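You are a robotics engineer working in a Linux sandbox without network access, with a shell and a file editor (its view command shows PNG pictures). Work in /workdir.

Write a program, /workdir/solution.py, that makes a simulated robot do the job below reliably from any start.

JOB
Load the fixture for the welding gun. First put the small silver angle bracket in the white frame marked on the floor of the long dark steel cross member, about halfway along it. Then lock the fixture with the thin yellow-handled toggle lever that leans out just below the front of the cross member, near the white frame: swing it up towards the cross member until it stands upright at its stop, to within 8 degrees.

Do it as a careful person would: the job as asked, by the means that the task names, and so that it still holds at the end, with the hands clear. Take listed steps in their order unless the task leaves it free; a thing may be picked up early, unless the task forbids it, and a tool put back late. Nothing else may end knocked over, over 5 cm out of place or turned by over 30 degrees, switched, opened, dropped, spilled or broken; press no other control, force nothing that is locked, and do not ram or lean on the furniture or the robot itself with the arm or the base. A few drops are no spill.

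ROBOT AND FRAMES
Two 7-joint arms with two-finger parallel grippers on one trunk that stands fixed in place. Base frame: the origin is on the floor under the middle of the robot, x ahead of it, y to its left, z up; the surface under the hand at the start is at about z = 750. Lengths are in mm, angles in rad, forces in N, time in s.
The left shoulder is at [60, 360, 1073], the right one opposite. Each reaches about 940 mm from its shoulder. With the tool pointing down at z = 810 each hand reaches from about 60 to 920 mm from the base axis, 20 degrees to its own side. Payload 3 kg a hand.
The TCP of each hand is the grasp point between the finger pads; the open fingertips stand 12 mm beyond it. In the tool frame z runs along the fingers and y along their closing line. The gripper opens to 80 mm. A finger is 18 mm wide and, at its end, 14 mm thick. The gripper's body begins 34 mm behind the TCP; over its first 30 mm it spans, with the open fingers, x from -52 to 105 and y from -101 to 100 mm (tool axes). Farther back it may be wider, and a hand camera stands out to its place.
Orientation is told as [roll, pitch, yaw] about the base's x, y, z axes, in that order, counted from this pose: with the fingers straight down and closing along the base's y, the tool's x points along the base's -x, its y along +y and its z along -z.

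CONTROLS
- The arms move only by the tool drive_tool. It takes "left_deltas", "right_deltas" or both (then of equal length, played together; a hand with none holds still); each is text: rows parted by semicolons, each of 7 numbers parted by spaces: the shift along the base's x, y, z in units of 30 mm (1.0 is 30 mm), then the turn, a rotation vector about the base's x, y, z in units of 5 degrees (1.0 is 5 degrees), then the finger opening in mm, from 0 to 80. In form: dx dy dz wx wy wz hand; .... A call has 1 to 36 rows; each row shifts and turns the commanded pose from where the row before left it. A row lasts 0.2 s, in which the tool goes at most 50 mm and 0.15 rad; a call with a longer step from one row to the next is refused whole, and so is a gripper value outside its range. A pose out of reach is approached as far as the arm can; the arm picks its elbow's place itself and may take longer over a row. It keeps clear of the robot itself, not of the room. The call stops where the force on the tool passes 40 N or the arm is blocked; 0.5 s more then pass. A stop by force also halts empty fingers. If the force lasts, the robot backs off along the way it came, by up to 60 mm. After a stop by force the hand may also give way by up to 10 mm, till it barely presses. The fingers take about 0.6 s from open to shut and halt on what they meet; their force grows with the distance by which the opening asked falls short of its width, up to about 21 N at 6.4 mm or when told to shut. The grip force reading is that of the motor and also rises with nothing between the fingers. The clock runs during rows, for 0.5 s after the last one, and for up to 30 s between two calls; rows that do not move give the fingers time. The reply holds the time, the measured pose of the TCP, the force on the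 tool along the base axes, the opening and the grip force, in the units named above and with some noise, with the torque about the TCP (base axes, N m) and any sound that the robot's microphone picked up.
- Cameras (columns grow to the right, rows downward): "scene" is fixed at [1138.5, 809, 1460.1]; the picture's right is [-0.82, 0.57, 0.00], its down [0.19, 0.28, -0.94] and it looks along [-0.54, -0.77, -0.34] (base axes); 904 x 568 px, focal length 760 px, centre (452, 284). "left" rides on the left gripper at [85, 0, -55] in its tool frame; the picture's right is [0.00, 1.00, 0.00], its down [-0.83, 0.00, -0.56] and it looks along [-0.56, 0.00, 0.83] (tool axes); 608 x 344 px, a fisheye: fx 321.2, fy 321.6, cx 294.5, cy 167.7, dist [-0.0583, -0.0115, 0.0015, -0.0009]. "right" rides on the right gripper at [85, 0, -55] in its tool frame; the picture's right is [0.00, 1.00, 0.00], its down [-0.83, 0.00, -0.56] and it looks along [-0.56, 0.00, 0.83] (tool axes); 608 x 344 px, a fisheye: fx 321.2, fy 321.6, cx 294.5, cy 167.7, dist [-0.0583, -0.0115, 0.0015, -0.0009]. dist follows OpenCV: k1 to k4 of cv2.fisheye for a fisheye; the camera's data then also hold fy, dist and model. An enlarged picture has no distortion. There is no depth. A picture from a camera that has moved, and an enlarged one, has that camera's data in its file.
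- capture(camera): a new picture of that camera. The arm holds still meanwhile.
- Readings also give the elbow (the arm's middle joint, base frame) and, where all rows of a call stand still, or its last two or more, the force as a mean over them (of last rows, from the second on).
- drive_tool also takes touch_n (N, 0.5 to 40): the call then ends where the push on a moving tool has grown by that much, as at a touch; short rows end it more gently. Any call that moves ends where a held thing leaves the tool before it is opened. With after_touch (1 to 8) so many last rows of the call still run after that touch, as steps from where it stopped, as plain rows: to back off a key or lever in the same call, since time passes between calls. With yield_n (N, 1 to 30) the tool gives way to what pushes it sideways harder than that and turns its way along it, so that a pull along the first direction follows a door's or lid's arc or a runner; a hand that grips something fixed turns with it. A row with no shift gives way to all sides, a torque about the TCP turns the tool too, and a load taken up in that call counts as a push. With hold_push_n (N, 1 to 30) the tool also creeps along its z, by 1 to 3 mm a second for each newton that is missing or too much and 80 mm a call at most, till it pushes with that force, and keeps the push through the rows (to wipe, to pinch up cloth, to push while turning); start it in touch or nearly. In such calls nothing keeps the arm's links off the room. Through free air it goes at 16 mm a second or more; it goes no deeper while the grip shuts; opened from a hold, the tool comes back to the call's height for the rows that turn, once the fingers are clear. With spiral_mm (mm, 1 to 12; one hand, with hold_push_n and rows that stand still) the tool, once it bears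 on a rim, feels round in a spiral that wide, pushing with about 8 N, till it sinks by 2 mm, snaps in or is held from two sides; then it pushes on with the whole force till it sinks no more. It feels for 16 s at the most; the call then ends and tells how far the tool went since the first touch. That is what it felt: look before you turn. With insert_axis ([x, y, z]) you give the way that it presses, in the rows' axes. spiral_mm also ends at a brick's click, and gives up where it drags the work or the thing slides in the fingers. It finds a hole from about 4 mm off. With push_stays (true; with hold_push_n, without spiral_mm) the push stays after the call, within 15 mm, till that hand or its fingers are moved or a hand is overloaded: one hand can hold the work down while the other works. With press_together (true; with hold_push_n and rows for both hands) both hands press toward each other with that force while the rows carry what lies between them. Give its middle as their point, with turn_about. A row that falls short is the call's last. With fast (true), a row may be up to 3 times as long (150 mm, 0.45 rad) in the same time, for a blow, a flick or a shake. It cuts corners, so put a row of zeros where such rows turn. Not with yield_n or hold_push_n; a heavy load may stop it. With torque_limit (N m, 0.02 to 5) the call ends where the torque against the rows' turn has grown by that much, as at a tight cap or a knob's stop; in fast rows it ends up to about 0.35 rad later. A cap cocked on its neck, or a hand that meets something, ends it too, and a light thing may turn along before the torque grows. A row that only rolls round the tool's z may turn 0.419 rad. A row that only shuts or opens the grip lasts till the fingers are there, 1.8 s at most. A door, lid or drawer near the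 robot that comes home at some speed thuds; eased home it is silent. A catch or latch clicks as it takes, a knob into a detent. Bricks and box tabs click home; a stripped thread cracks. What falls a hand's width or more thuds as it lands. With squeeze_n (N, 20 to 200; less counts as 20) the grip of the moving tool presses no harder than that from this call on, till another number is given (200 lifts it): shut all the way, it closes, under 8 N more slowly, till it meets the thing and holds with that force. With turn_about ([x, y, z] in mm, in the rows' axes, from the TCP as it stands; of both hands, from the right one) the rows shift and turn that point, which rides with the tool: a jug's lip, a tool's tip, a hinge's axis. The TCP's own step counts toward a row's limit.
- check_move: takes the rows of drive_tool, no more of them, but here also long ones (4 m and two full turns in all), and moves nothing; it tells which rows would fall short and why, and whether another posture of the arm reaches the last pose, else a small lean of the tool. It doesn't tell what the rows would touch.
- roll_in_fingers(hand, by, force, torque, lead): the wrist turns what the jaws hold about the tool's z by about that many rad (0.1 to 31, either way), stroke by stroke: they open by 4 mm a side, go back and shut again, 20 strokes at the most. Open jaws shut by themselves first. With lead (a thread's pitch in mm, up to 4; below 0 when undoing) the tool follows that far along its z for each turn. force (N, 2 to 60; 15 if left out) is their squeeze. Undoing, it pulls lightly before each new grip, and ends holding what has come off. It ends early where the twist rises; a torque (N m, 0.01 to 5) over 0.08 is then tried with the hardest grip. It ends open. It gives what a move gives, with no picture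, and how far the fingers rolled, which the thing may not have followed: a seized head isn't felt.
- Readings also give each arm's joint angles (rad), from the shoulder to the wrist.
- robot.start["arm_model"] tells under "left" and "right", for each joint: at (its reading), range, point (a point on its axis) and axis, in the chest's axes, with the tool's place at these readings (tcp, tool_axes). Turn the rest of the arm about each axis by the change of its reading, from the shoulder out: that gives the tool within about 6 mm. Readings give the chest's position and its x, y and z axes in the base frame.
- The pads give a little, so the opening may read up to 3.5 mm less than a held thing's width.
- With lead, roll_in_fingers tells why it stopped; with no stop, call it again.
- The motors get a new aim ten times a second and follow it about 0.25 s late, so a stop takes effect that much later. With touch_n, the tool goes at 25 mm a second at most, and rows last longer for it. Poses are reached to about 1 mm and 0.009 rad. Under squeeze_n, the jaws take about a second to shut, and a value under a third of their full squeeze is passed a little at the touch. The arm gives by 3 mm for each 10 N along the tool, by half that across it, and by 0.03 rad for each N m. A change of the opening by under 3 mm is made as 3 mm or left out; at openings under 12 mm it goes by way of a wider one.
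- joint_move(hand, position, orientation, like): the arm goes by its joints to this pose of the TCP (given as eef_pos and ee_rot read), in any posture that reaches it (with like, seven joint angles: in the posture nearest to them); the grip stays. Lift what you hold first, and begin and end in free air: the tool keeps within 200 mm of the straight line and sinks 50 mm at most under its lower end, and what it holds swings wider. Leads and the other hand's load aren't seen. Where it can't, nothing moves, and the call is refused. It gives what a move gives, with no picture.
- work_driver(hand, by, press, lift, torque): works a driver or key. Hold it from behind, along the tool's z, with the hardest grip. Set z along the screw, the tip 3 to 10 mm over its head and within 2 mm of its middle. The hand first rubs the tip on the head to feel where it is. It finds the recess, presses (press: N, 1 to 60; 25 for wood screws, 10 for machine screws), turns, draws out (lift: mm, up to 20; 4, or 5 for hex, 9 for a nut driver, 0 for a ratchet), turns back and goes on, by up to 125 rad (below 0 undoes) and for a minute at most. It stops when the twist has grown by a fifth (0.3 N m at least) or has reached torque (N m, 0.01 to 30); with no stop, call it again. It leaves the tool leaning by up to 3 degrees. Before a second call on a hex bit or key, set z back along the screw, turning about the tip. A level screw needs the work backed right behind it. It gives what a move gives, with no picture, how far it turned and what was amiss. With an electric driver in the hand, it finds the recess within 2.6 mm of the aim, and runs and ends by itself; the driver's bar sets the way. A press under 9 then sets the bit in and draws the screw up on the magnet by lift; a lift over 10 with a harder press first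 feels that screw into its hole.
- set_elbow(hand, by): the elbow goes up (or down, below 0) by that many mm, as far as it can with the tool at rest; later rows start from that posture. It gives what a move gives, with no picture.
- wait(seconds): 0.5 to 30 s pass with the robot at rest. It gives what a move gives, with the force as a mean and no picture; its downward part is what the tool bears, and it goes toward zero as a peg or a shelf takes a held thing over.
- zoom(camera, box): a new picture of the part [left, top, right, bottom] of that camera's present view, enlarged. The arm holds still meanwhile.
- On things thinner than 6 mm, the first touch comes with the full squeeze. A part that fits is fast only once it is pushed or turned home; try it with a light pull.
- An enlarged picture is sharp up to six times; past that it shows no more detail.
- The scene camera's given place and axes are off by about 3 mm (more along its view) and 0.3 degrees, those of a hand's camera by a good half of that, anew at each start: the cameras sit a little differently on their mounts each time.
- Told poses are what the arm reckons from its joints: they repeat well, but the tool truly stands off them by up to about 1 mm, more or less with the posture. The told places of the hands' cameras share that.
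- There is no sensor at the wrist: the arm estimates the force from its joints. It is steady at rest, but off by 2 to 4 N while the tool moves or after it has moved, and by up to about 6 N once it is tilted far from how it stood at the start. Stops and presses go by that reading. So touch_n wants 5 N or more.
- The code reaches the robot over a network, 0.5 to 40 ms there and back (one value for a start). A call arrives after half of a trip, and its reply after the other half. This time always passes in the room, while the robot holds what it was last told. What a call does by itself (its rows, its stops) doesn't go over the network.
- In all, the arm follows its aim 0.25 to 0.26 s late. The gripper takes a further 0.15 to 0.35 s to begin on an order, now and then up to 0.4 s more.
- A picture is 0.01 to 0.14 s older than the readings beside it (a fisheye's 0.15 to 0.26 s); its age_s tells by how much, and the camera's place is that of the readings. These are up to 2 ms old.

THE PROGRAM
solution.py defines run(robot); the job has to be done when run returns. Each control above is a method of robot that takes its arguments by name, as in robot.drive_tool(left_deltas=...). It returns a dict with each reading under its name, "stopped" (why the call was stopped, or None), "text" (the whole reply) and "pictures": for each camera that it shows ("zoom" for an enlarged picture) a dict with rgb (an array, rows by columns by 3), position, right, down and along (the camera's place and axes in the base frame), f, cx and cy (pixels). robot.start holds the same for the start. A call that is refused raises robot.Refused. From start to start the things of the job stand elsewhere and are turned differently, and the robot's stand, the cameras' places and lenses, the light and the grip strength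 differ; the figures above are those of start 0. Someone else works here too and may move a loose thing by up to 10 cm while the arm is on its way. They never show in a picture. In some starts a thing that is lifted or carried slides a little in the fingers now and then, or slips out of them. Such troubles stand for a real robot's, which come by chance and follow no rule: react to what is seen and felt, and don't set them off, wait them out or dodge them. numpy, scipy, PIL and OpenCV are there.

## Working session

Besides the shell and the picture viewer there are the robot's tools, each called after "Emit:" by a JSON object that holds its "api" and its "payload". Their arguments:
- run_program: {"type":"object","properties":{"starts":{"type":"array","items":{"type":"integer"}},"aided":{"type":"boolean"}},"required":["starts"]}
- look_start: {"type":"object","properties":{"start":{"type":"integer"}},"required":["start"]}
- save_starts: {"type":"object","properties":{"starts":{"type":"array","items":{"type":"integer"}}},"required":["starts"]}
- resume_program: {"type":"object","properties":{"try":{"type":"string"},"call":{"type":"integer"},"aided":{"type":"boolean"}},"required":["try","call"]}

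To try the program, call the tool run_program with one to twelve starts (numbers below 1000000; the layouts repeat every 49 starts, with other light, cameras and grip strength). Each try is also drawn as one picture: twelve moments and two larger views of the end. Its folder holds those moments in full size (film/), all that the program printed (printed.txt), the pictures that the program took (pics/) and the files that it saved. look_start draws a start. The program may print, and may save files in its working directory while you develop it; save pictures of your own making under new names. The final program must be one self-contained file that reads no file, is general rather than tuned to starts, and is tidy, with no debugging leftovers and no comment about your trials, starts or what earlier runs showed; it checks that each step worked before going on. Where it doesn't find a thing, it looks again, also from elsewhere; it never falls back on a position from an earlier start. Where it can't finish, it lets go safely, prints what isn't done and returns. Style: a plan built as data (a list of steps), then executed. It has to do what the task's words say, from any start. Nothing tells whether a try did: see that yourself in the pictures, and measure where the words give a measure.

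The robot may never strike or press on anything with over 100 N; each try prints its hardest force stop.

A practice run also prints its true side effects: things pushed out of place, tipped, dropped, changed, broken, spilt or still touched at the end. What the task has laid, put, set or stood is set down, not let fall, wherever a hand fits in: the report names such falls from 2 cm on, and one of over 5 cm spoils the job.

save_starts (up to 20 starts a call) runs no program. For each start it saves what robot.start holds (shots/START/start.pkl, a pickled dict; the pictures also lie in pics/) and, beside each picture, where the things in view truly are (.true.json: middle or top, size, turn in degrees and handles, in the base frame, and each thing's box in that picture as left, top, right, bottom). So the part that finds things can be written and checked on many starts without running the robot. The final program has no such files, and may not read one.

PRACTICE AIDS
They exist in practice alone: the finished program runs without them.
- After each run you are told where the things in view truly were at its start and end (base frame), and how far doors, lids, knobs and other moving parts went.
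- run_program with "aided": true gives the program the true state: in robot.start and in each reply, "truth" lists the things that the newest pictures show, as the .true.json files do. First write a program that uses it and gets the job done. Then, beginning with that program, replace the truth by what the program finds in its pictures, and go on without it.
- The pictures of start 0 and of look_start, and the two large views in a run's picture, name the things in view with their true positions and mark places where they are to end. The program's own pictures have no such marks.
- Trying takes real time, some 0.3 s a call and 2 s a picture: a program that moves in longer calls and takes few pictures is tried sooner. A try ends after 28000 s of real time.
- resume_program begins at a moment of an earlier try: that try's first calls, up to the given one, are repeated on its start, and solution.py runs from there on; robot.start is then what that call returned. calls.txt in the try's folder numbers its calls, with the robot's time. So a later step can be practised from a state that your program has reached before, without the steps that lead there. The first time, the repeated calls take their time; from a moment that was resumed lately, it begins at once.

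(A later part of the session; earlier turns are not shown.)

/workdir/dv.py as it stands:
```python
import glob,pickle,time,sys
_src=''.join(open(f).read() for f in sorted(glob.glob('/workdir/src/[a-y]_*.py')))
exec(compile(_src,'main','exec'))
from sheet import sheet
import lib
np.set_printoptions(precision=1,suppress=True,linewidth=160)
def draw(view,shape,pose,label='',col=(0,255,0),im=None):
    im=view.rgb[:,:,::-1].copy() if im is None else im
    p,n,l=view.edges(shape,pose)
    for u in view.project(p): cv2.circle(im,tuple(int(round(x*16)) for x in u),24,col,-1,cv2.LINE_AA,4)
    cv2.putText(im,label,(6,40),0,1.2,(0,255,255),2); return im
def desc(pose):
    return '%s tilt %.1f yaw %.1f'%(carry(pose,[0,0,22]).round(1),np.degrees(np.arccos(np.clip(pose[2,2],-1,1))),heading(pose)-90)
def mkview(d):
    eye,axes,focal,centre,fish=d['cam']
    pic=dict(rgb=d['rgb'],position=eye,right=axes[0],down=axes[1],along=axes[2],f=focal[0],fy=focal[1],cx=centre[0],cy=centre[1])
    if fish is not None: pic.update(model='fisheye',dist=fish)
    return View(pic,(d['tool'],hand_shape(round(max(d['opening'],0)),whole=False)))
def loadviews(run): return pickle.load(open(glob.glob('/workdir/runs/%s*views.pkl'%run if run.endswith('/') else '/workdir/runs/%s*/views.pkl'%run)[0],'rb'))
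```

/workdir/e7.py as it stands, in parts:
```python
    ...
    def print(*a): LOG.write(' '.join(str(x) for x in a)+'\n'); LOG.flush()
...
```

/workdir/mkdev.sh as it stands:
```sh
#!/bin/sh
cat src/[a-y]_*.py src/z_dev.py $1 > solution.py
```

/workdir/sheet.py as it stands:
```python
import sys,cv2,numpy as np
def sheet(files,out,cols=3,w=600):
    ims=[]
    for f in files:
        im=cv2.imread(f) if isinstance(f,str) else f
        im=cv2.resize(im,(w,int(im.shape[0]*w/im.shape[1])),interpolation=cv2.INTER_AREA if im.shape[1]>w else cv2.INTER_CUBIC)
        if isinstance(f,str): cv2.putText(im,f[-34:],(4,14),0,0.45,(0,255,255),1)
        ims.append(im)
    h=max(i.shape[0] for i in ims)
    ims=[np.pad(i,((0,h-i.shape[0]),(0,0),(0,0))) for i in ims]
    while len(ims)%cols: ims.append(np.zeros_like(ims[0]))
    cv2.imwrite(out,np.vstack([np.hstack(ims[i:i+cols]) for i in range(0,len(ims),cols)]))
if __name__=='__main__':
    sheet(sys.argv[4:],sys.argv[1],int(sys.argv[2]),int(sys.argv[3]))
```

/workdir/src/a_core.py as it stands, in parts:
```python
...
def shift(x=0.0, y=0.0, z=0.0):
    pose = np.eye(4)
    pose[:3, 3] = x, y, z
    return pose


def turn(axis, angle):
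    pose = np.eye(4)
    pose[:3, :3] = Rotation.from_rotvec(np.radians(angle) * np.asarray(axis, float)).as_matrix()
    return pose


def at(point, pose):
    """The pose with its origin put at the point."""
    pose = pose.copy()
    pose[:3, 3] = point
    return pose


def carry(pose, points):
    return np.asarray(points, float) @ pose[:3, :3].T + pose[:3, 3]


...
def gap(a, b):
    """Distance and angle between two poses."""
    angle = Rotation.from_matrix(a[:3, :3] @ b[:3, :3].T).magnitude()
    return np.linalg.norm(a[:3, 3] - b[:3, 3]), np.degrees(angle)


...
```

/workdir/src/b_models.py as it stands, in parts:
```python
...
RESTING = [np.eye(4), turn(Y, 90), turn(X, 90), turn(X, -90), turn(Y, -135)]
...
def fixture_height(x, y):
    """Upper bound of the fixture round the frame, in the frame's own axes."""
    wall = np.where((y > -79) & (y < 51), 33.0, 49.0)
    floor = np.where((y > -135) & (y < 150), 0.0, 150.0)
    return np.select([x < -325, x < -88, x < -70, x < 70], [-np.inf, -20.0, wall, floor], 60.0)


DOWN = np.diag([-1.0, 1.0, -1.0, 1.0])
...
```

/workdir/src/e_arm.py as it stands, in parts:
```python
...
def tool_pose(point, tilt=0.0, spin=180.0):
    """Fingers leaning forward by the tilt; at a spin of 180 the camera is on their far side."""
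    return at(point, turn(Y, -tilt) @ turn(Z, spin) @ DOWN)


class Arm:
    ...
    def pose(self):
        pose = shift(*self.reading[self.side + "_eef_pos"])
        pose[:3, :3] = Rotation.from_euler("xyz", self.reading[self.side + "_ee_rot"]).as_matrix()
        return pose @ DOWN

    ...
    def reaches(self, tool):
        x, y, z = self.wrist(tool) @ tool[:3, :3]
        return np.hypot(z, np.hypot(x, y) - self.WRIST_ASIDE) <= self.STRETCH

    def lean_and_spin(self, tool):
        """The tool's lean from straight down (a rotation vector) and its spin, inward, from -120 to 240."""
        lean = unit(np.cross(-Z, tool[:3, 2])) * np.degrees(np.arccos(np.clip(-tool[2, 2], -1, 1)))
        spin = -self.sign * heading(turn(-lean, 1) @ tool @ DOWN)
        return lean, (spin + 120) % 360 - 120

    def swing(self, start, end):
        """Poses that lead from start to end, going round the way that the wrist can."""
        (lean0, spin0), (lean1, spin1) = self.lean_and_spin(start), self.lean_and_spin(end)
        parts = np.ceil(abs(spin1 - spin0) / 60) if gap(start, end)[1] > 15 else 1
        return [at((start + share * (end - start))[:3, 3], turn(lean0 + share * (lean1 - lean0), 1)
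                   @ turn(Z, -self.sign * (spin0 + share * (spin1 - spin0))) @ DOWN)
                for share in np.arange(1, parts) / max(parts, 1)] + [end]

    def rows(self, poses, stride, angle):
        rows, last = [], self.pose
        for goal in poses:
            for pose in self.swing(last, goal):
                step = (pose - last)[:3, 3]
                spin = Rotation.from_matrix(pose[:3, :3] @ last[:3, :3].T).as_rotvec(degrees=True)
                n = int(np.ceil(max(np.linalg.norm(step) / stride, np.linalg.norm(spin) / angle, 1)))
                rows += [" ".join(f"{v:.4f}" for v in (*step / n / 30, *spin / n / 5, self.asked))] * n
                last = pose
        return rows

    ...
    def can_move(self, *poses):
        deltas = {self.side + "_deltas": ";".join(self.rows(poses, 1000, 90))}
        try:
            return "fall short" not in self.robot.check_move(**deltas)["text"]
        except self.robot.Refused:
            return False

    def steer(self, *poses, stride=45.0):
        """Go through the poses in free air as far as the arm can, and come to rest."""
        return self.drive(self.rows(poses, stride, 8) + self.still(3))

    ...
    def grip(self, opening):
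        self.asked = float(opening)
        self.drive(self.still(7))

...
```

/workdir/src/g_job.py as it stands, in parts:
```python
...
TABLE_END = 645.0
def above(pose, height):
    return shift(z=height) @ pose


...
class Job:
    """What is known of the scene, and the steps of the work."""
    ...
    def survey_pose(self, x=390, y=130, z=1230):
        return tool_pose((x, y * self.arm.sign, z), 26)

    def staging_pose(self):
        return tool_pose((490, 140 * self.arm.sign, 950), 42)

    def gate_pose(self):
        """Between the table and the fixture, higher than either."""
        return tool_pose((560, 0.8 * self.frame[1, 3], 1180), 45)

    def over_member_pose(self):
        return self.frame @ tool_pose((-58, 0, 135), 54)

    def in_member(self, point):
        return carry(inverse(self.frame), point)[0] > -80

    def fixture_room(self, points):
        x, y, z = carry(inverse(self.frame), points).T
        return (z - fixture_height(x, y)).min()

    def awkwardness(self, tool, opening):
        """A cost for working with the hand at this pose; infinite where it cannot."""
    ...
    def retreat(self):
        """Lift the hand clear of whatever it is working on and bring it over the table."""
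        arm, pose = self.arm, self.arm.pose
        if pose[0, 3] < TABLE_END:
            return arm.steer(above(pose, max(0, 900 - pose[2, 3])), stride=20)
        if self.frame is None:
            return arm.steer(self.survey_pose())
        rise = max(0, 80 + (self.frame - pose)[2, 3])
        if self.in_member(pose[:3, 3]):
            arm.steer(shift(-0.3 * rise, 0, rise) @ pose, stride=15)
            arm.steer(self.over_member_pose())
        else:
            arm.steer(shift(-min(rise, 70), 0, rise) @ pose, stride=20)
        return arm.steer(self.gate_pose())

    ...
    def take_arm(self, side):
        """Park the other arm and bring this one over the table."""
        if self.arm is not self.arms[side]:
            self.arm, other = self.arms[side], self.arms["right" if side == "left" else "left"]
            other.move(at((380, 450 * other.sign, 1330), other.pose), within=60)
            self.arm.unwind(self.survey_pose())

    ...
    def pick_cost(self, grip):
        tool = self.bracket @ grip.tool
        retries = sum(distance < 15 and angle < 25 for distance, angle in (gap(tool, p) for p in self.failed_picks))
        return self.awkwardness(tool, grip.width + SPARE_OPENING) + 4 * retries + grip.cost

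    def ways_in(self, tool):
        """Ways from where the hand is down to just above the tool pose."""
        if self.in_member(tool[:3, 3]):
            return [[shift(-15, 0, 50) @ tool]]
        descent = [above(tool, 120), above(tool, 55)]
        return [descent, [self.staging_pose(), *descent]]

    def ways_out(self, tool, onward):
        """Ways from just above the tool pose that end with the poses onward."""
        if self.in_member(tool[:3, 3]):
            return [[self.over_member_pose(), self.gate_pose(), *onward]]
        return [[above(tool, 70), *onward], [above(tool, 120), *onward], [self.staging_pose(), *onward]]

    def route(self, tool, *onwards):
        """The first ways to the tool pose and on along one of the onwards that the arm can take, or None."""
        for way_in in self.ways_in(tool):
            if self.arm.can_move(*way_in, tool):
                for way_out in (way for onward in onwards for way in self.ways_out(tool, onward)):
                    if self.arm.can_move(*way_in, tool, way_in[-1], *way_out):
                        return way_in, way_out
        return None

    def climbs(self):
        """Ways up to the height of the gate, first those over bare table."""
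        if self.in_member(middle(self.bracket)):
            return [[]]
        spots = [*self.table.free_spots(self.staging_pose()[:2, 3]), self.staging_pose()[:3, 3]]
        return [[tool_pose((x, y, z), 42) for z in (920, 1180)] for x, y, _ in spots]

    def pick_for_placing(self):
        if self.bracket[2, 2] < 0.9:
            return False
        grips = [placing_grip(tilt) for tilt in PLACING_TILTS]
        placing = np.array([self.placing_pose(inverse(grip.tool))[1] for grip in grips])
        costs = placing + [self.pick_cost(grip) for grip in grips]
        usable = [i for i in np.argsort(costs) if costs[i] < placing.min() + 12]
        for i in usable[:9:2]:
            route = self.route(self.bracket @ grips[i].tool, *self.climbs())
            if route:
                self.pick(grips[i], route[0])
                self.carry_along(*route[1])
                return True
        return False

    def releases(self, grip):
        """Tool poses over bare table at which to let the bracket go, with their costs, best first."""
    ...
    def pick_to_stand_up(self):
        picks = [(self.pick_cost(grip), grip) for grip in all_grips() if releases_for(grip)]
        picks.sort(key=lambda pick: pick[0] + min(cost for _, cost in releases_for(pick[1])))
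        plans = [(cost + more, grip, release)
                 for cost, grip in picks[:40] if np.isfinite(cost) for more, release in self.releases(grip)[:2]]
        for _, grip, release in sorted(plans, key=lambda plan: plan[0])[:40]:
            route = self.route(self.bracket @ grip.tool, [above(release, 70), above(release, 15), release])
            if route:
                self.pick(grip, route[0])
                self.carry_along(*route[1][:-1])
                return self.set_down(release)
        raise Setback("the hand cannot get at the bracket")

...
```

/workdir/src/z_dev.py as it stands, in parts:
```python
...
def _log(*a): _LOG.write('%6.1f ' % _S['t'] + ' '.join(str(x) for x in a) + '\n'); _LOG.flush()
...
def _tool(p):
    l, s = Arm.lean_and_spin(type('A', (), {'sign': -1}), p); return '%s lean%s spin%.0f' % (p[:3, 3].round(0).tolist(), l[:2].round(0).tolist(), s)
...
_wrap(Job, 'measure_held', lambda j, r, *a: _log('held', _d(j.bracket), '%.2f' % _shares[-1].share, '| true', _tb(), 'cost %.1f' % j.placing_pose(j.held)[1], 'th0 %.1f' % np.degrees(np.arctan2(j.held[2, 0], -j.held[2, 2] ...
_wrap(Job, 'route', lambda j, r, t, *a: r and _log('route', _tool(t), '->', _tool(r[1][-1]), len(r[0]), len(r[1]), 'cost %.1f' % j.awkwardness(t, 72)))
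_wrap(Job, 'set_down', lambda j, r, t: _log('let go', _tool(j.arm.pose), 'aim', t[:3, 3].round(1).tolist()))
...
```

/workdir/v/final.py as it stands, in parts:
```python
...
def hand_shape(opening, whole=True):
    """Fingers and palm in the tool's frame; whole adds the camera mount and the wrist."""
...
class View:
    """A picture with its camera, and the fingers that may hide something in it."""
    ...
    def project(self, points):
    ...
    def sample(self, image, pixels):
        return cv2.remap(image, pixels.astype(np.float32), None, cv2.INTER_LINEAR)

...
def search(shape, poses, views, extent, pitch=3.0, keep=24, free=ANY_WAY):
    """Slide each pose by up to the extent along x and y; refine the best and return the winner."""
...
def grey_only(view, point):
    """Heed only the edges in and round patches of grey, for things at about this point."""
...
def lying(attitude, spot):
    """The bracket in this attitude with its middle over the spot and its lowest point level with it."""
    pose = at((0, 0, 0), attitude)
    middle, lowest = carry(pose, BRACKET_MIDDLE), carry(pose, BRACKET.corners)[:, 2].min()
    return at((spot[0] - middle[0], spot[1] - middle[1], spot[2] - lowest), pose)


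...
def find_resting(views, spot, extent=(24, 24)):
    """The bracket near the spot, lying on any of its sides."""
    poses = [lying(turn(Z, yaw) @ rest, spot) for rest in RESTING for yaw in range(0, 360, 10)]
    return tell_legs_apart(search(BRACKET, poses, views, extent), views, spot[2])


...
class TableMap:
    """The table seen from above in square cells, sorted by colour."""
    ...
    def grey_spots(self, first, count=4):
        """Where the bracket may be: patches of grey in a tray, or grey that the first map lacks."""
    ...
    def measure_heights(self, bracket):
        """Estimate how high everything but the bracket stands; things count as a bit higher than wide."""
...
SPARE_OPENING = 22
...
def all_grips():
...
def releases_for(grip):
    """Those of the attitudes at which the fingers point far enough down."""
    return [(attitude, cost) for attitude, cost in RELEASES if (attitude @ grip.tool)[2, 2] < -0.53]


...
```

View /workdir/v/a.png

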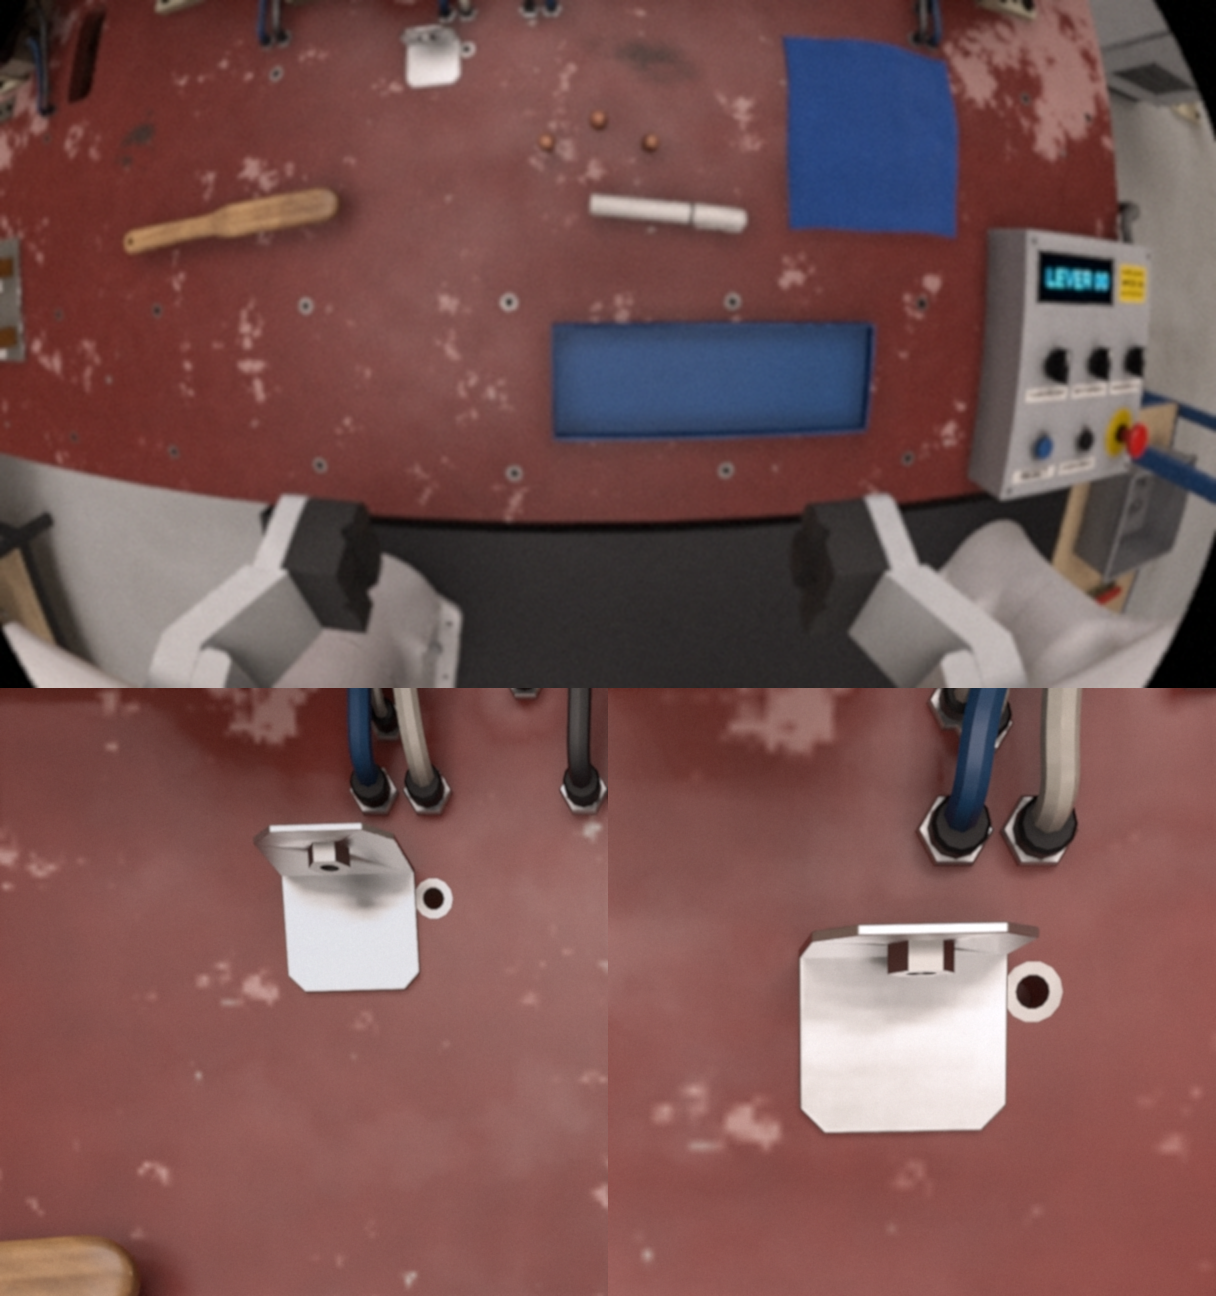

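```bash
cd /workdir && cat > t24.py <<'E'
from dv import *
import json,collections
def pic(d,n):
    j=json.load(open(d+n+'.json')); j['rgb']=cv2.imread(d+n+'.png')[:,:,::-1]; return j
d='runs/028_start217/pics/'
st=pickle.load(open('shots/21/start.pkl','rb'))
class R: start=st; Refused=Exception
job=Job(R); job.arm=job.arms['left']; job.frame=shift(970,320,1043)
tool=job.survey_pose()
job.table=TableMap(View(pic(d,'058_left'),(tool,hand_shape(72,False)))); job.first_table=TableMap(View(pic(d,'017_left'),(tool,hand_shape(72,False))))
spot=next(job.table.grey_spots(job.first_table)); print(spot)
vs=[grey_only(View(pic(d,n)),spot) for n in ('059_zoom','062_zoom')]
f=find_resting(vs,spot); print(desc(f.pose),f.share,f.score); job.bracket=f.pose; job.table.measure_heights(f.pose)
if __name__=='__main__':
  why=collections.Counter()
  for g in all_grips():
    if not releases_for(g): continue
    t=job.bracket@g.tool; lean,spin=job.arm.lean_and_spin(t); hand=carry(t,hand_shape(g.width+22).points)
    w='lean' if np.linalg.norm(lean)>58 else 'spin' if not -112<spin<232 else 'reach' if not job.arm.reaches(t) else 'table' if hand[:,2].min()<751 else 'fixture' if job.fixture_room(hand)<0.5 else 'ok'
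    why[w]+=1
    if w in('ok','fixture'):
        o=hand[hand[:,0]>645]
        print(w,t[:3,3].round(),lean.round(),round(spin),g.width,'xmax %.0f zmin-there %.0f'%(hand[:,0].max(),o[:,2].min() if len(o) else 0),job.pick_cost(g), len(job.releases(g)) if w=='ok' else '')
  print(why)
E
python t24.py | awk 'NR<3 || /^ok/ || NR%4==0' | head -50
```

```text
[618.  274.  751.5]
[614.  272.3 775.4] tilt 0.5 yaw -88.7 0.7283213061775637 148.52691145329538
fixture [635. 273. 788.] [ 0. -0.  0.] -1 50 xmax 687 zmin-there 776 inf 
fixture [635. 273. 788.] [-0. 10.  0.] -1 50 xmax 722 zmin-there 788 inf 
fixture [635. 273. 788.] [-0. 20.  0.] -1 50 xmax 766 zmin-there 788 inf 
fixture [635. 273. 788.] [-0. 30.  0.] -1 50 xmax 806 zmin-there 787 inf 
fixture [635. 273. 788.] [-1. 40.  0.] -1 50 xmax 840 zmin-there 785 inf 
fixture [631. 273. 791.] [  1. -50.   0.] 179 50 xmax 672 zmin-there 789 inf 
fixture [632. 273. 792.] [  1. -30.   0.] -1 50 xmax 654 zmin-there 786 inf 
fixture [633. 273. 793.] [  1. -20.   0.] -1 50 xmax 666 zmin-there 784 inf 
fixture [634. 273. 793.] [  0. -10.   0.] -1 50 xmax 677 zmin-there 783 inf 
fixture [631. 273. 764.] [ 0. -0.  0.] -1 50 xmax 683 zmin-there 797 inf 
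fixture [634. 293. 783.] [ 0. -0.  0.] 89 2 xmax 736 zmin-there 771 inf 
fixture [634. 292. 783.] [10. -0.  0.] 89 2 xmax 736 zmin-there 769 inf 
fixture [635. 291. 782.] [20.  0. -0.] 89 2 xmax 736 zmin-there 768 inf 
fixture [634. 296. 781.] [-40.  -1.   0.] -91 2 xmax 735 zmin-there 767 inf 
fixture [634. 295. 782.] [-30.  -1.   0.] 89 2 xmax 735 zmin-there 759 inf 
fixture [634. 294. 782.] [-20.  -1.   0.] 89 2 xmax 735 zmin-there 768 inf 
fixture [634. 294. 783.] [-10.  -1.   0.] 89 2 xmax 735 zmin-there 769 inf 
fixture [635. 253. 782.] [ 0. -0.  0.] 89 2 xmax 737 zmin-there 771 inf 
fixture [635. 252. 782.] [10. -0.  0.] 89 2 xmax 737 zmin-there 769 inf 
fixture [635. 251. 782.] [20.  0. -0.] 89 2 xmax 737 zmin-there 768 inf 
fixture [635. 250. 782.] [30.  0. -0.] 89 2 xmax 737 zmin-there 767 inf 
fixture [635. 249. 781.] [50.  1. -0.] 89 2 xmax 738 zmin-there 766 inf 
fixture [635. 254. 782.] [-20.  -1.   0.] 89 2 xmax 736 zmin-there 768 inf 
fixture [635. 254. 782.] [-10.  -1.   0.] 89 2 xmax 736 zmin-there 769 inf 
```

```bash
cd /workdir && cat > p4.py <<'E'

def run(robot):
    job = Job(robot); job.take_arm('left'); arm = job.arm; out = []
    for y in range(-160, 601, 60):
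        for x, z, tilt in ((600, 1130, 40), (520, 1050, 55)):
            arm.steer(tool_pose((x, y, z), tilt))
            robot.wait(seconds=0.5)
            p = robot.capture(camera='left')['pictures']['left']; out.append(p)
    pickle.dump(out, open('scan.pkl', 'wb'))
E
./mkdev.sh p4.py
```

```text
(no output)
```

Emit:
{"api": "run_program", "payload": {"starts": [0], "aided": true}}

```text
start 0: the program ran to its end; ended at 91 s after 81 calls; force stops 0; side effects: none; picture: runs/029_start0/film.png
truly, at the start (base frame, mm): reinforcing bracket middle [320.0, -85.0, 775.0], turned -90.0 degrees; white frame in the cross member top [970.0, 220.0, 1043.0], turned -90.0 degrees; yellow toggle lever middle [779.0, 116.0, 992.0], turned to 60.0 degrees (shut 0.0, open 60.0)
truly, at the end (base frame, mm): reinforcing bracket middle [320.0, -85.0, 775.0], turned -90.0 degrees; white frame in the cross member top [970.0, 220.0, 1043.0], turned -90.0 degrees; yellow toggle lever middle [779.0, 116.0, 992.0], turned to 60.0 degrees (shut 0.0, open 60.0); wire brush middle [475.0, 385.0, 770.0], turned -86.0 degrees; green cooling water valve middle [460.0, 905.0, 832.0], turned to 0.0 degrees (shut 0.0, open 90.0)
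truly, parts that move: yellow toggle lever turns from 0 (shut) to 60 (open) degrees: 60 at the start, 60 to 60 on the way, 60 at the end; inner right clamp arm turns from -3 (shut) to 100 (open) degrees: -0.4 at the start, -0.4 to -0.4 on the way, -0.4 at the end; outer right clamp arm turns from -3 (shut) to 100 (open) degrees: -0.4 at the start, -0.4 to -0.4 on the way, -0.4 at the end; clamp switch turns from 0 (shut) to 60 (open) degrees: 0 at the start, 0 to 0 on the way, 0 at the end; blue reset button slides from 0 (shut) to 4 (open) mm: -0 at the start, -0 to -0 on the way, -0 at the end; weld switch turns from 0 (shut) to 60 (open) degrees: 0 at the start, 0 to 0 on the way, 0 at the end; inner left clamp arm turns from -3 (shut) to 100 (open) degrees: -0.4 at the start, -0.4 to -0.4 on the way, -0.4 at the end; outer left clamp arm turns from -3 (shut) to 100 (open) degrees: -0.4 at the start, -0.4 to -0.4 on the way, -0.4 at the end
```

```bash
cd /workdir && cat > t25.py <<'E'
from dv import *
P=pickle.load(open('runs/029_start0/scan.pkl','rb'))
V=[View(p) for p in P]
print([v.eye.round().tolist() for v in V[:4]], V[0].axes[2], V[1].axes[2])
cv2.imwrite('v/a.png',np.vstack([np.hstack([V[i].rgb,V[i+1].rgb]) for i in (4,10,14,20)])[:,:,::-1])
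E
python t25.py
```

```text
[[630.0, -160.0, 1227.0], [523.0, -160.0, 1152.0], [630.0, -101.0, 1227.0], [524.0, -99.0, 1152.0]] [ 0.1  0.  -1. ] [ 0.4 -0.  -0.9]
```

View /workdir/v/a.png

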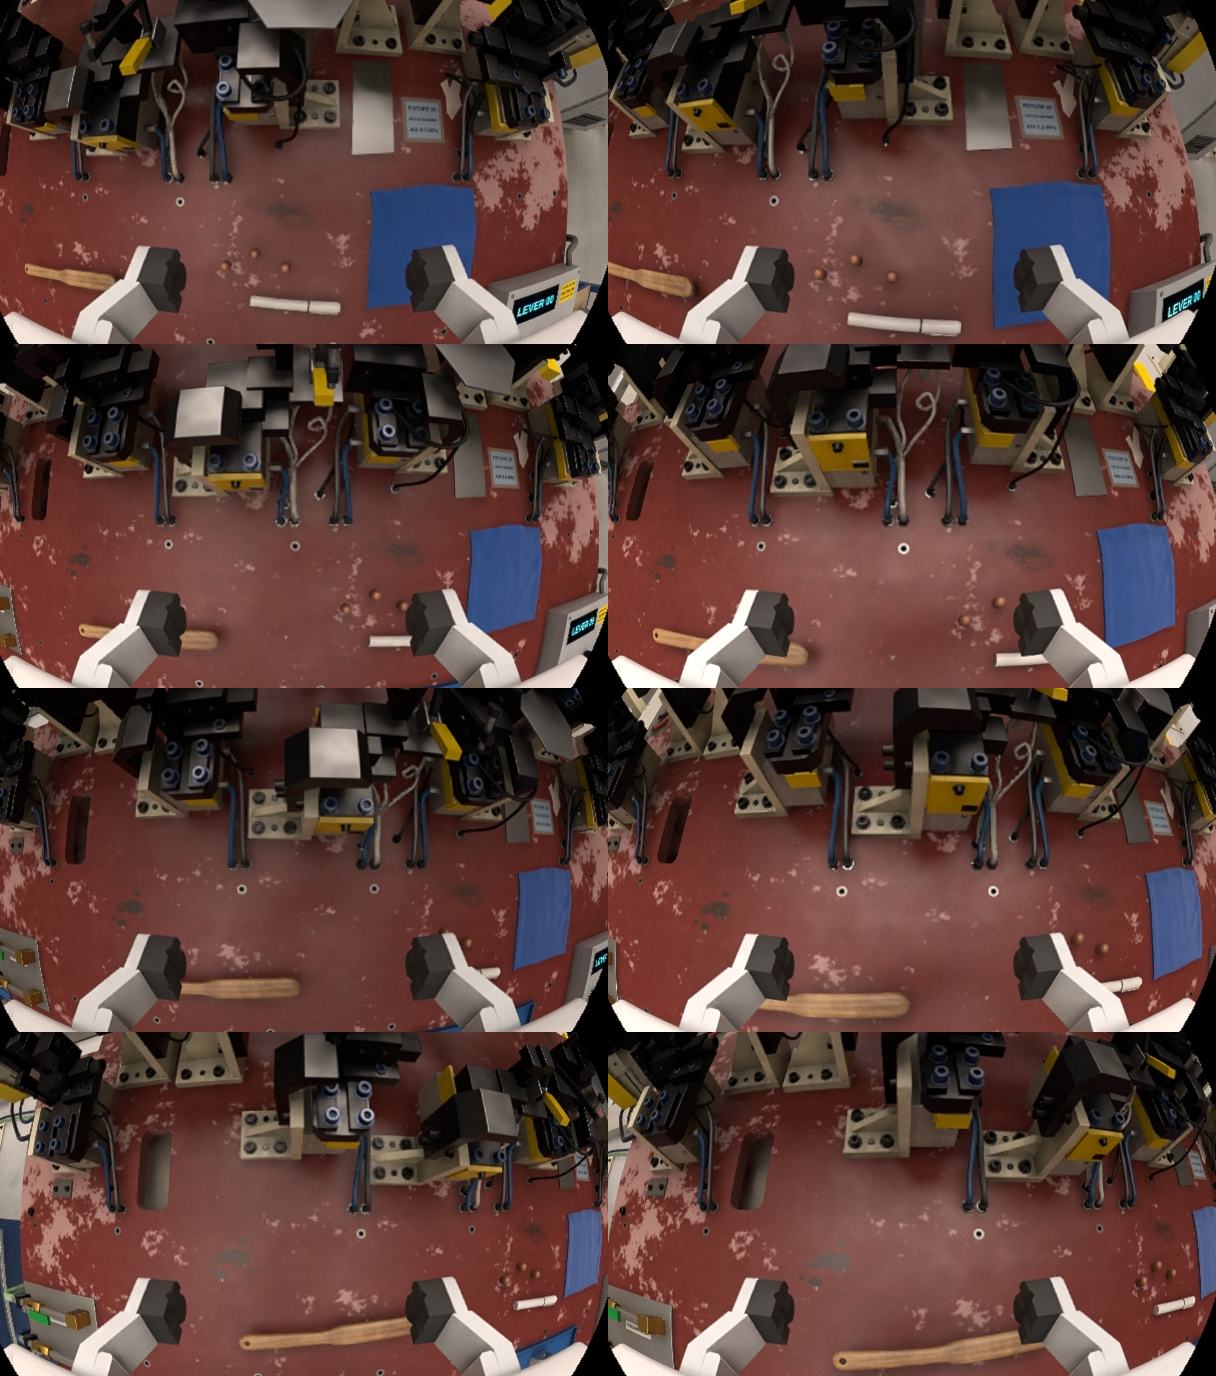

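```bash
cd /workdir && cat > t26.py <<'E'
from dv import *
P=pickle.load(open('runs/029_start0/scan.pkl','rb'))
V=[View(p) for p in P]
# sparse: triangulate matched features between neighbours along y
def ray(v,px):
    u=(px-v.centre)/v.focal; r=np.linalg.norm(u,axis=1); th=r.copy()
    for _ in range(10): th=r/(1+sum(k*th**(2*i+2) for i,k in enumerate(v.fisheye)))
    l=np.c_[u/r[:,None]*np.sin(th)[:,None],np.cos(th)]; return l@v.axes
pts=[]
for i in range(2,len(V)-2):
    v=V[i]; ys,xs=np.mgrid[2:235:1,120:470:1]; px=np.c_[xs.ravel(),ys.ravel()].astype(float); d=ray(v,px)
    g=lambda w:np.sqrt(w.rgb.astype(np.float32))
    ref=g(v)[2:235,120:470]; costs=[]; zs=np.arange(740,1080,3.)
    for z in zs:
        p=(v.eye+d*((z-v.eye[2])/d[:,2:])).reshape(*xs.shape,3); c=0
        for w in (V[i-2],V[i+2]):
            c=c+cv2.blur(np.abs(w.sample(g(w),w.project(p))-ref).sum(2),(5,5))
        costs.append(c)
    costs=np.array(costs); k=costs.argmin(0); best=costs.min(0); far=np.abs(np.arange(len(zs))[:,None,None]-k)>5
    ok=np.where(far,costs,99).min(0)>1.7*best
    z=zs[k].ravel(); p=v.eye+d*((z-v.eye[2])[:,None]/d[:,2:]); pts.append(p[ok.ravel()])
pts=np.vstack(pts); np.save('v/pts.npy',pts); print(len(pts))
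E
time python t26.py; python - <<'E'
import numpy as np,cv2
p=np.load('/workdir/v/pts.npy')
H=np.histogram2d(p[:,2],p[:,0],bins=(np.arange(738.5,1085,3),np.arange(560,900,3)))[0]
im=cv2.resize((np.clip(np.log1p(H)/6,0,1)*255).astype(np.uint8)[::-1],None,fx=6,fy=6,interpolation=0); im=cv2.cvtColor(im,cv2.COLOR_GRAY2BGR)
for x in range(600,900,50): cv2.line(im,((x-560)*2,0),((x-560)*2,999),(0,200,0)); cv2.putText(im,str(x),((x-560)*2,12),0,.5,(0,255,255))
for z in range(750,1080,50): r=int(im.shape[0]-(z-738.5)*2); cv2.line(im,(0,r),(999,r),(0,200,0)); cv2.putText(im,str(z),(0,r),0,.5,(0,255,255))
# top view heights
ix=((p[:,0]-560)/4).astype(int); iy=((620-p[:,1])/4).astype(int); ok=(ix>=0)&(ix<80)&(iy>=0)&(iy<200); T=np.full((80,200),740.)
import collections; D=collections.defaultdict(list)
for a,b,z in zip(ix[ok],iy[ok],p[ok,2]): D[a,b].append(z)
for k,v in D.items():
    if len(v)>=5: T[k]=sorted(v)[-4]
t=cv2.resize(cv2.applyColorMap(np.clip((T-740)/320*255,0,255).astype(np.uint8),cv2.COLORMAP_TURBO)[::-1],None,fx=6,fy=6,interpolation=0)
for x in range(600,880,50): r=int(480-(x-560)*1.5); cv2.line(t,(0,r),(1200,r),(255,255,255)); cv2.putText(t,str(x),(0,r),0,.5,(0,255,255))
for y in range(-100,620,100): c=int((620-y)*1.5); cv2.line(t,(c,0),(c,480),(255,255,255)); cv2.putText(t,str(y),(c,470),0,.5,(0,255,255))
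im=np.hstack([im,np.zeros((im.shape[0],1200-im.shape[1],3),np.uint8)])
cv2.imwrite('/workdir/v/a.png',np.vstack([im,t]))
E
```

```text
348272
real	1m22.495s
user	1m13.447s
sys	0m9.226s
```

View /workdir/v/a.png

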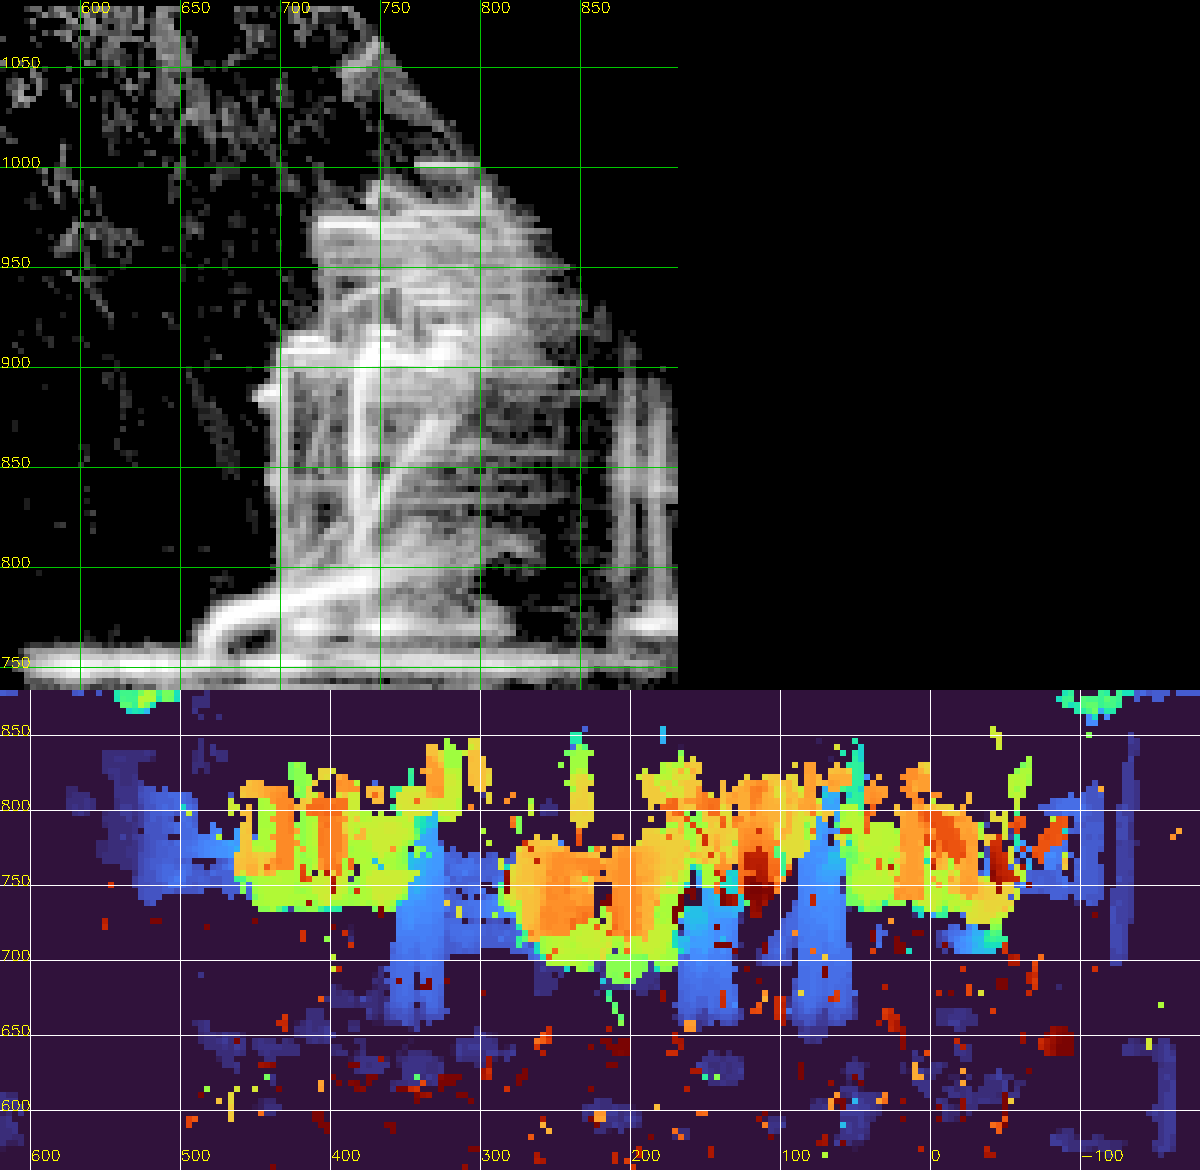

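```bash
cd /workdir && cat p2.py; python - <<'E'
import glob,re,numpy as np
out=[]
for f in sorted(glob.glob('/workdir/runs/02[0-9]_*/log.txt')):
    L=open(f).read().splitlines()
    for i,l in enumerate(L):
        if 'held thing left' in l:
            nxt=[x for x in L[i:i+40] if ' found ' in x]
            m=nxt and re.search(r'true \[([-\d.]+), ([-\d.]+), ([-\d.]+)\] t(\d+)',nxt[0])
            if m: out.append([float(v) for v in m.groups()])
o=np.array(out); print(len(o)); print('x',np.sort(o[:,0]).astype(int).tolist()); print('tilt',np.unique(o[:,3],return_counts=True))
E
```

```text
def run(robot):
    robot = _Spy(robot)
    try: _stress(robot)
    except Exception: _log(traceback.format_exc()); raise
    finally: pickle.dump(_S['views'], open('views.pkl', 'wb'))
def _things(job):
    job.go_up(job.survey_pose()); r = job.arm.robot.capture(camera=job.arm.side)
    return [t for t in r['truth'] if 'centre' in t and t['centre'][2] < 800]
def _moved(a, b):
    out = []
    for t in a:
        if t['name'].startswith('reinf'): continue
        c = [u for u in b if u['name'] == t['name']]
        if c:
            d = min(np.linalg.norm(np.subtract(u['centre'], t['centre'])) for u in c)
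            if d > 4: out.append('%s %.0f' % (t['name'], d))
    return out
def _stress(robot, N=7):
    job = Job(robot); rng = np.random.default_rng(int(abs(robot.start['left_eef_pos'][0] * 10)) + SEED)
    job.find_frame(); arm = job.arm; s = arm.sign; before = _things(job)
    for cycle in range(N + 1):
        land = _tb(); t0 = _S['t']; troubles = []
        for tries in range(12):
            trouble = attempt(job, Job.fetch_bracket, robot.Refused)
            if not trouble: break
            troubles.append('slip' if 'slipped' in str(trouble) else str(trouble).split(': ')[-1][:30]); attempt(job, Job.put_aside, robot.Refused)
            if len([t for t in troubles if t != 'slip']) > 4: break
        after = _things(job)
        _log('##', cycle, land, 'FAILED' if trouble else 'ok', '%.0fs' % (_S['t'] - t0), troubles, _moved(before, after))
        if trouble or cycle == N: return
        if not job.holding(): before = after; continue
        a, b, c = tool_pose((350, s * rng.uniform(-80, 220), 850), 44), *job.climbs()[0]
        u = rng.uniform(0, 2.4); p, q = (a, b) if u < 1 else (b, c) if u < 2 else (c, job.gate_pose()); u %= 1
        d = unit((q - p)[:3, 3]); here = at((p + u * (q - p))[:3, 3] - 70 * d, p)
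        here[2, 3] = max(here[2, 3], 830)
        if not arm.can_move(job.staging_pose(), here): here = job.staging_pose()
        arm.steer(job.staging_pose(), here)
        arm.asked = 72.0
        arm.drive(arm.rows([shift(*(100 * d)) @ here], 35, 8) + arm.still(6)); job.grip = None
        job.bracket = arm.pose @ job.held
        _log('   drop at', _tool(arm.pose)); _S['truth'].pop('reinforcing bracket', None)
        before = _things(job)
SEED = 2
125
x [315, 315, 331, 333, 335, 335, 336, 353, 353, 363, 372, 372, 373, 374, 375, 376, 378, 380, 381, 396, 398, 399, 404, 409, 409, 412, 412, 413, 413, 413, 414, 414, 414, 414, 414, 416, 416, 417, 417, 421, 421, 421, 427, 427, 432, 440, 441, 442, 448, 450, 452, 453, 453, 453, 456, 457, 459, 462, 462, 463, 463, 468, 468, 470, 470, 470, 470, 470, 470, 478, 478, 479, 481, 482, 484, 484, 487, 489, 489, 493, 493, 494, 495, 499, 503, 503, 504, 504, 506, 510, 510, 513, 513, 514, 515, 515, 518, 519, 519, 524, 528, 529, 532, 534, 534, 537, 537, 537, 537, 544, 544, 552, 552, 554, 556, 556, 556, 556, 558, 569, 569, 577, 577, 590, 590]
tilt (array([ 0., 50., 90.]), array([66,  2, 57]))
```

```bash
cd /workdir && python - <<'E'
def sub(p,pairs):
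    s=open(p).read()
    for a,b in pairs:
        assert s.count(a)==1,(p,a,s.count(a)); s=s.replace(a,b)
    open(p,'w').write(s)
sub('src/b_models.py',[('''    """Upper bound of the fixture round the frame, in the frame's own axes."""''',
'''    """Upper bound of the fixture in the frame's own axes: hoses, posts, clamps, then the member."""'''),
("    return np.select([x < -325, x < -88, x < -70, x < 70], [-np.inf, -20.0, wall, floor], 60.0)",
"    bands = [x < end for end in (-315, -288, -258, -88, -70, 70)]\n    return np.select(bands, [-np.inf, -250.0, -120.0, -20.0, wall, floor], 60.0)")])
s=open('src/e_arm.py').read(); a=s.index("    def swing("); b=s.index("    def rows(")
sub('src/e_arm.py',[(s[a:b],'''    def between(self, start, end, share):
        """The pose at a share of the way from start to end, going round the way that the wrist can."""
        lean, spin = (a + share * (b - a) for a, b in zip(self.lean_and_spin(start), self.lean_and_spin(end)))
        return at((start + share * (end - start))[:3, 3], turn(lean, 1) @ turn(Z, -self.sign * spin) @ DOWN)

    def swing(self, start, end):
        """Poses that lead from start to end with no long spin between them."""
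        spin = abs(self.lean_and_spin(end)[1] - self.lean_and_spin(start)[1])
        parts = int(np.ceil(spin / 60)) if gap(start, end)[1] > 15 else 1
        return [self.between(start, end, part / parts) for part in range(1, parts)] + [end]

''')])
s=open('src/g_job.py').read(); a=s.index("    def ways_in("); b=s.index("    def climbs(")
sub('src/g_job.py',[(s[a:b],'''    def ways_in(self, tool):
        """Ways from where the hand is down to just above the tool pose."""
        if self.in_member(tool[:3, 3]):
            return [[shift(-15, 0, 50) @ tool]]
        descent = [above(tool, 120), above(tool, 55)]
        return [descent, [self.staging_pose(), *descent], [shift(-90, 0, 160) @ tool, descent[-1]]]

    def ways_out(self, tool, onward):
        """Ways from just above the tool pose that end with the poses onward."""
        if self.in_member(tool[:3, 3]):
            return [[self.over_member_pose(), self.gate_pose(), *onward]]
        firsts = above(tool, 70), above(tool, 120), self.staging_pose(), shift(-90, 0, 100) @ tool
        return [[first, *onward] for first in firsts]

    def passable(self, opening, *poses):
        """Whether the arm can go through the poses with the hand clear of the fixture all the way."""
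        hand = hand_shape(opening).points
        path = (self.arm.between(start, end, share)
                for start, end in zip([self.arm.pose, *poses], poses) for share in np.linspace(0.1, 1, 10))
        return all(self.fixture_room(carry(pose, hand)) > 0 for pose in path) and self.arm.can_move(*poses)

    def route(self, grip, *onwards):
        """The first ways to the grip and on along one of the onwards that the arm can take, or None."""
        tool, opening = self.bracket @ grip.tool, grip.width + SPARE_OPENING
        for way_in in self.ways_in(tool):
            if self.passable(opening, *way_in, tool):
                for way_out in (way for onward in onwards for way in self.ways_out(tool, onward)):
                    if self.passable(opening, *way_in, tool, way_in[-1], *way_out):
                        return way_in, way_out
        return None

'''),
("self.route(self.bracket @ grips[i].tool, *self.climbs())","self.route(grips[i], *self.climbs())"),
("self.route(self.bracket @ grip.tool, [above(release, 70)","self.route(grip, [above(release, 70)"),
("""        if pose[0, 3] < TABLE_END:
            return arm.steer(above(pose, max(0, 900 - pose[2, 3])), stride=20)
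""","""        if pose[0, 3] < TABLE_END or pose[2, 3] < 900:
            lifted = above(pose, max(0, 900 - pose[2, 3]))
            return arm.steer(lifted, shift(min(0, 560 - pose[0, 3])) @ lifted, stride=20)
"""),
])
sub('src/z_dev.py',[("lambda j, r, t, *a: r and _log('route', _tool(t), '->', _tool(r[1][-1]), len(r[0]), len(r[1]), 'cost %.1f' % j.awkwardness(t, 72))","lambda j, r, g, *a: r and _log('route', _tool(j.bracket @ g.tool), 'w', g.width, '->', _tool(r[1][-1]), len(r[0]), len(r[1]), 'cost %.1f' % j.pick_cost(g))")])
E
cat > t27.py <<'E'
from t24 import *
# which places / attitudes near the fixture have some plan?
job.table.heights[:]=0
for name,rest in (('stand',RESTING[0]),('back',RESTING[1]),('tent',RESTING[4]),('side',RESTING[2])):
    for x in (590,620,640,660,675):
        row=''
        for yaw in range(0,360,30):
            job.bracket=lying(turn(Z,yaw)@rest,(x,270,750))
            c=min(job.pick_cost(g) for g in all_grips() if releases_for(g))
            row+='%4.0f'%c
        print(name,x,row)
E
python t27.py
```

```text
[618.  274.  751.5]
[614.  272.3 775.4] tilt 0.5 yaw -88.7 0.7283213061775637 148.52691145329538
stand 590    0   0   2   3   1   1   0   0   1   3   3   1
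stand 620    1 inf   4   3   3   1   0   1   4   3   4 inf
stand 640  inf inf   5   4   4 inf   1 inf   4   4   4 inf
stand 660  inf inf inf   4 inf inf inf inf inf   4 inf inf
stand 675  inf inf inf inf inf inf inf inf inf inf inf inf
back 590    0   0   1 inf inf   1   0   0   2 inf   1   1
back 620    0   1 inf inf inf inf   1 inf inf inf inf   1
back 640    1 inf inf inf inf inf inf inf inf inf inf inf
back 660  inf inf inf inf inf inf inf inf inf inf inf inf
back 675  inf inf inf inf inf inf inf inf inf inf inf inf
tent 590    0   0   1 inf inf   2   1   1 inf inf   1   1
tent 620    1   3 inf inf inf   3   1   3 inf inf inf   3
tent 640    1 inf inf inf inf inf   2 inf inf inf inf inf
tent 660  inf inf inf inf inf inf inf inf inf inf inf inf
tent 675  inf inf inf inf inf inf inf inf inf inf inf inf
side 590  inf inf inf   7   7 inf   5   5   4   3   3   5
side 620  inf inf inf inf inf inf inf inf   4   4   4 inf
side 640  inf inf inf inf inf inf inf inf   4   4 inf inf
side 660  inf inf inf inf inf inf inf inf inf inf inf inf
side 675  inf inf inf inf inf inf inf inf inf inf inf inf
```

```bash
cd /workdir && python - <<'E'
s=open('p2.py').read()
a=s.index("        a, b, c = tool_pose((350"); b=s.index("        arm.asked = 72.0")
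s=s[:a]+'''        d = X * 0.3; here = tool_pose((rng.uniform(585, 625), job.frame[1, 3] + rng.uniform(-90, 30), rng.uniform(960, 1150)), 42, 180 + rng.choice([0, 0, 25, -25]))
        arm.steer(job.gate_pose(), here)
'''+s[b:]
s=s.replace("N=7","N=5")
open('p5.py','w').write(s)
E
./mkdev.sh p5.py
```

```text
(no output)
```

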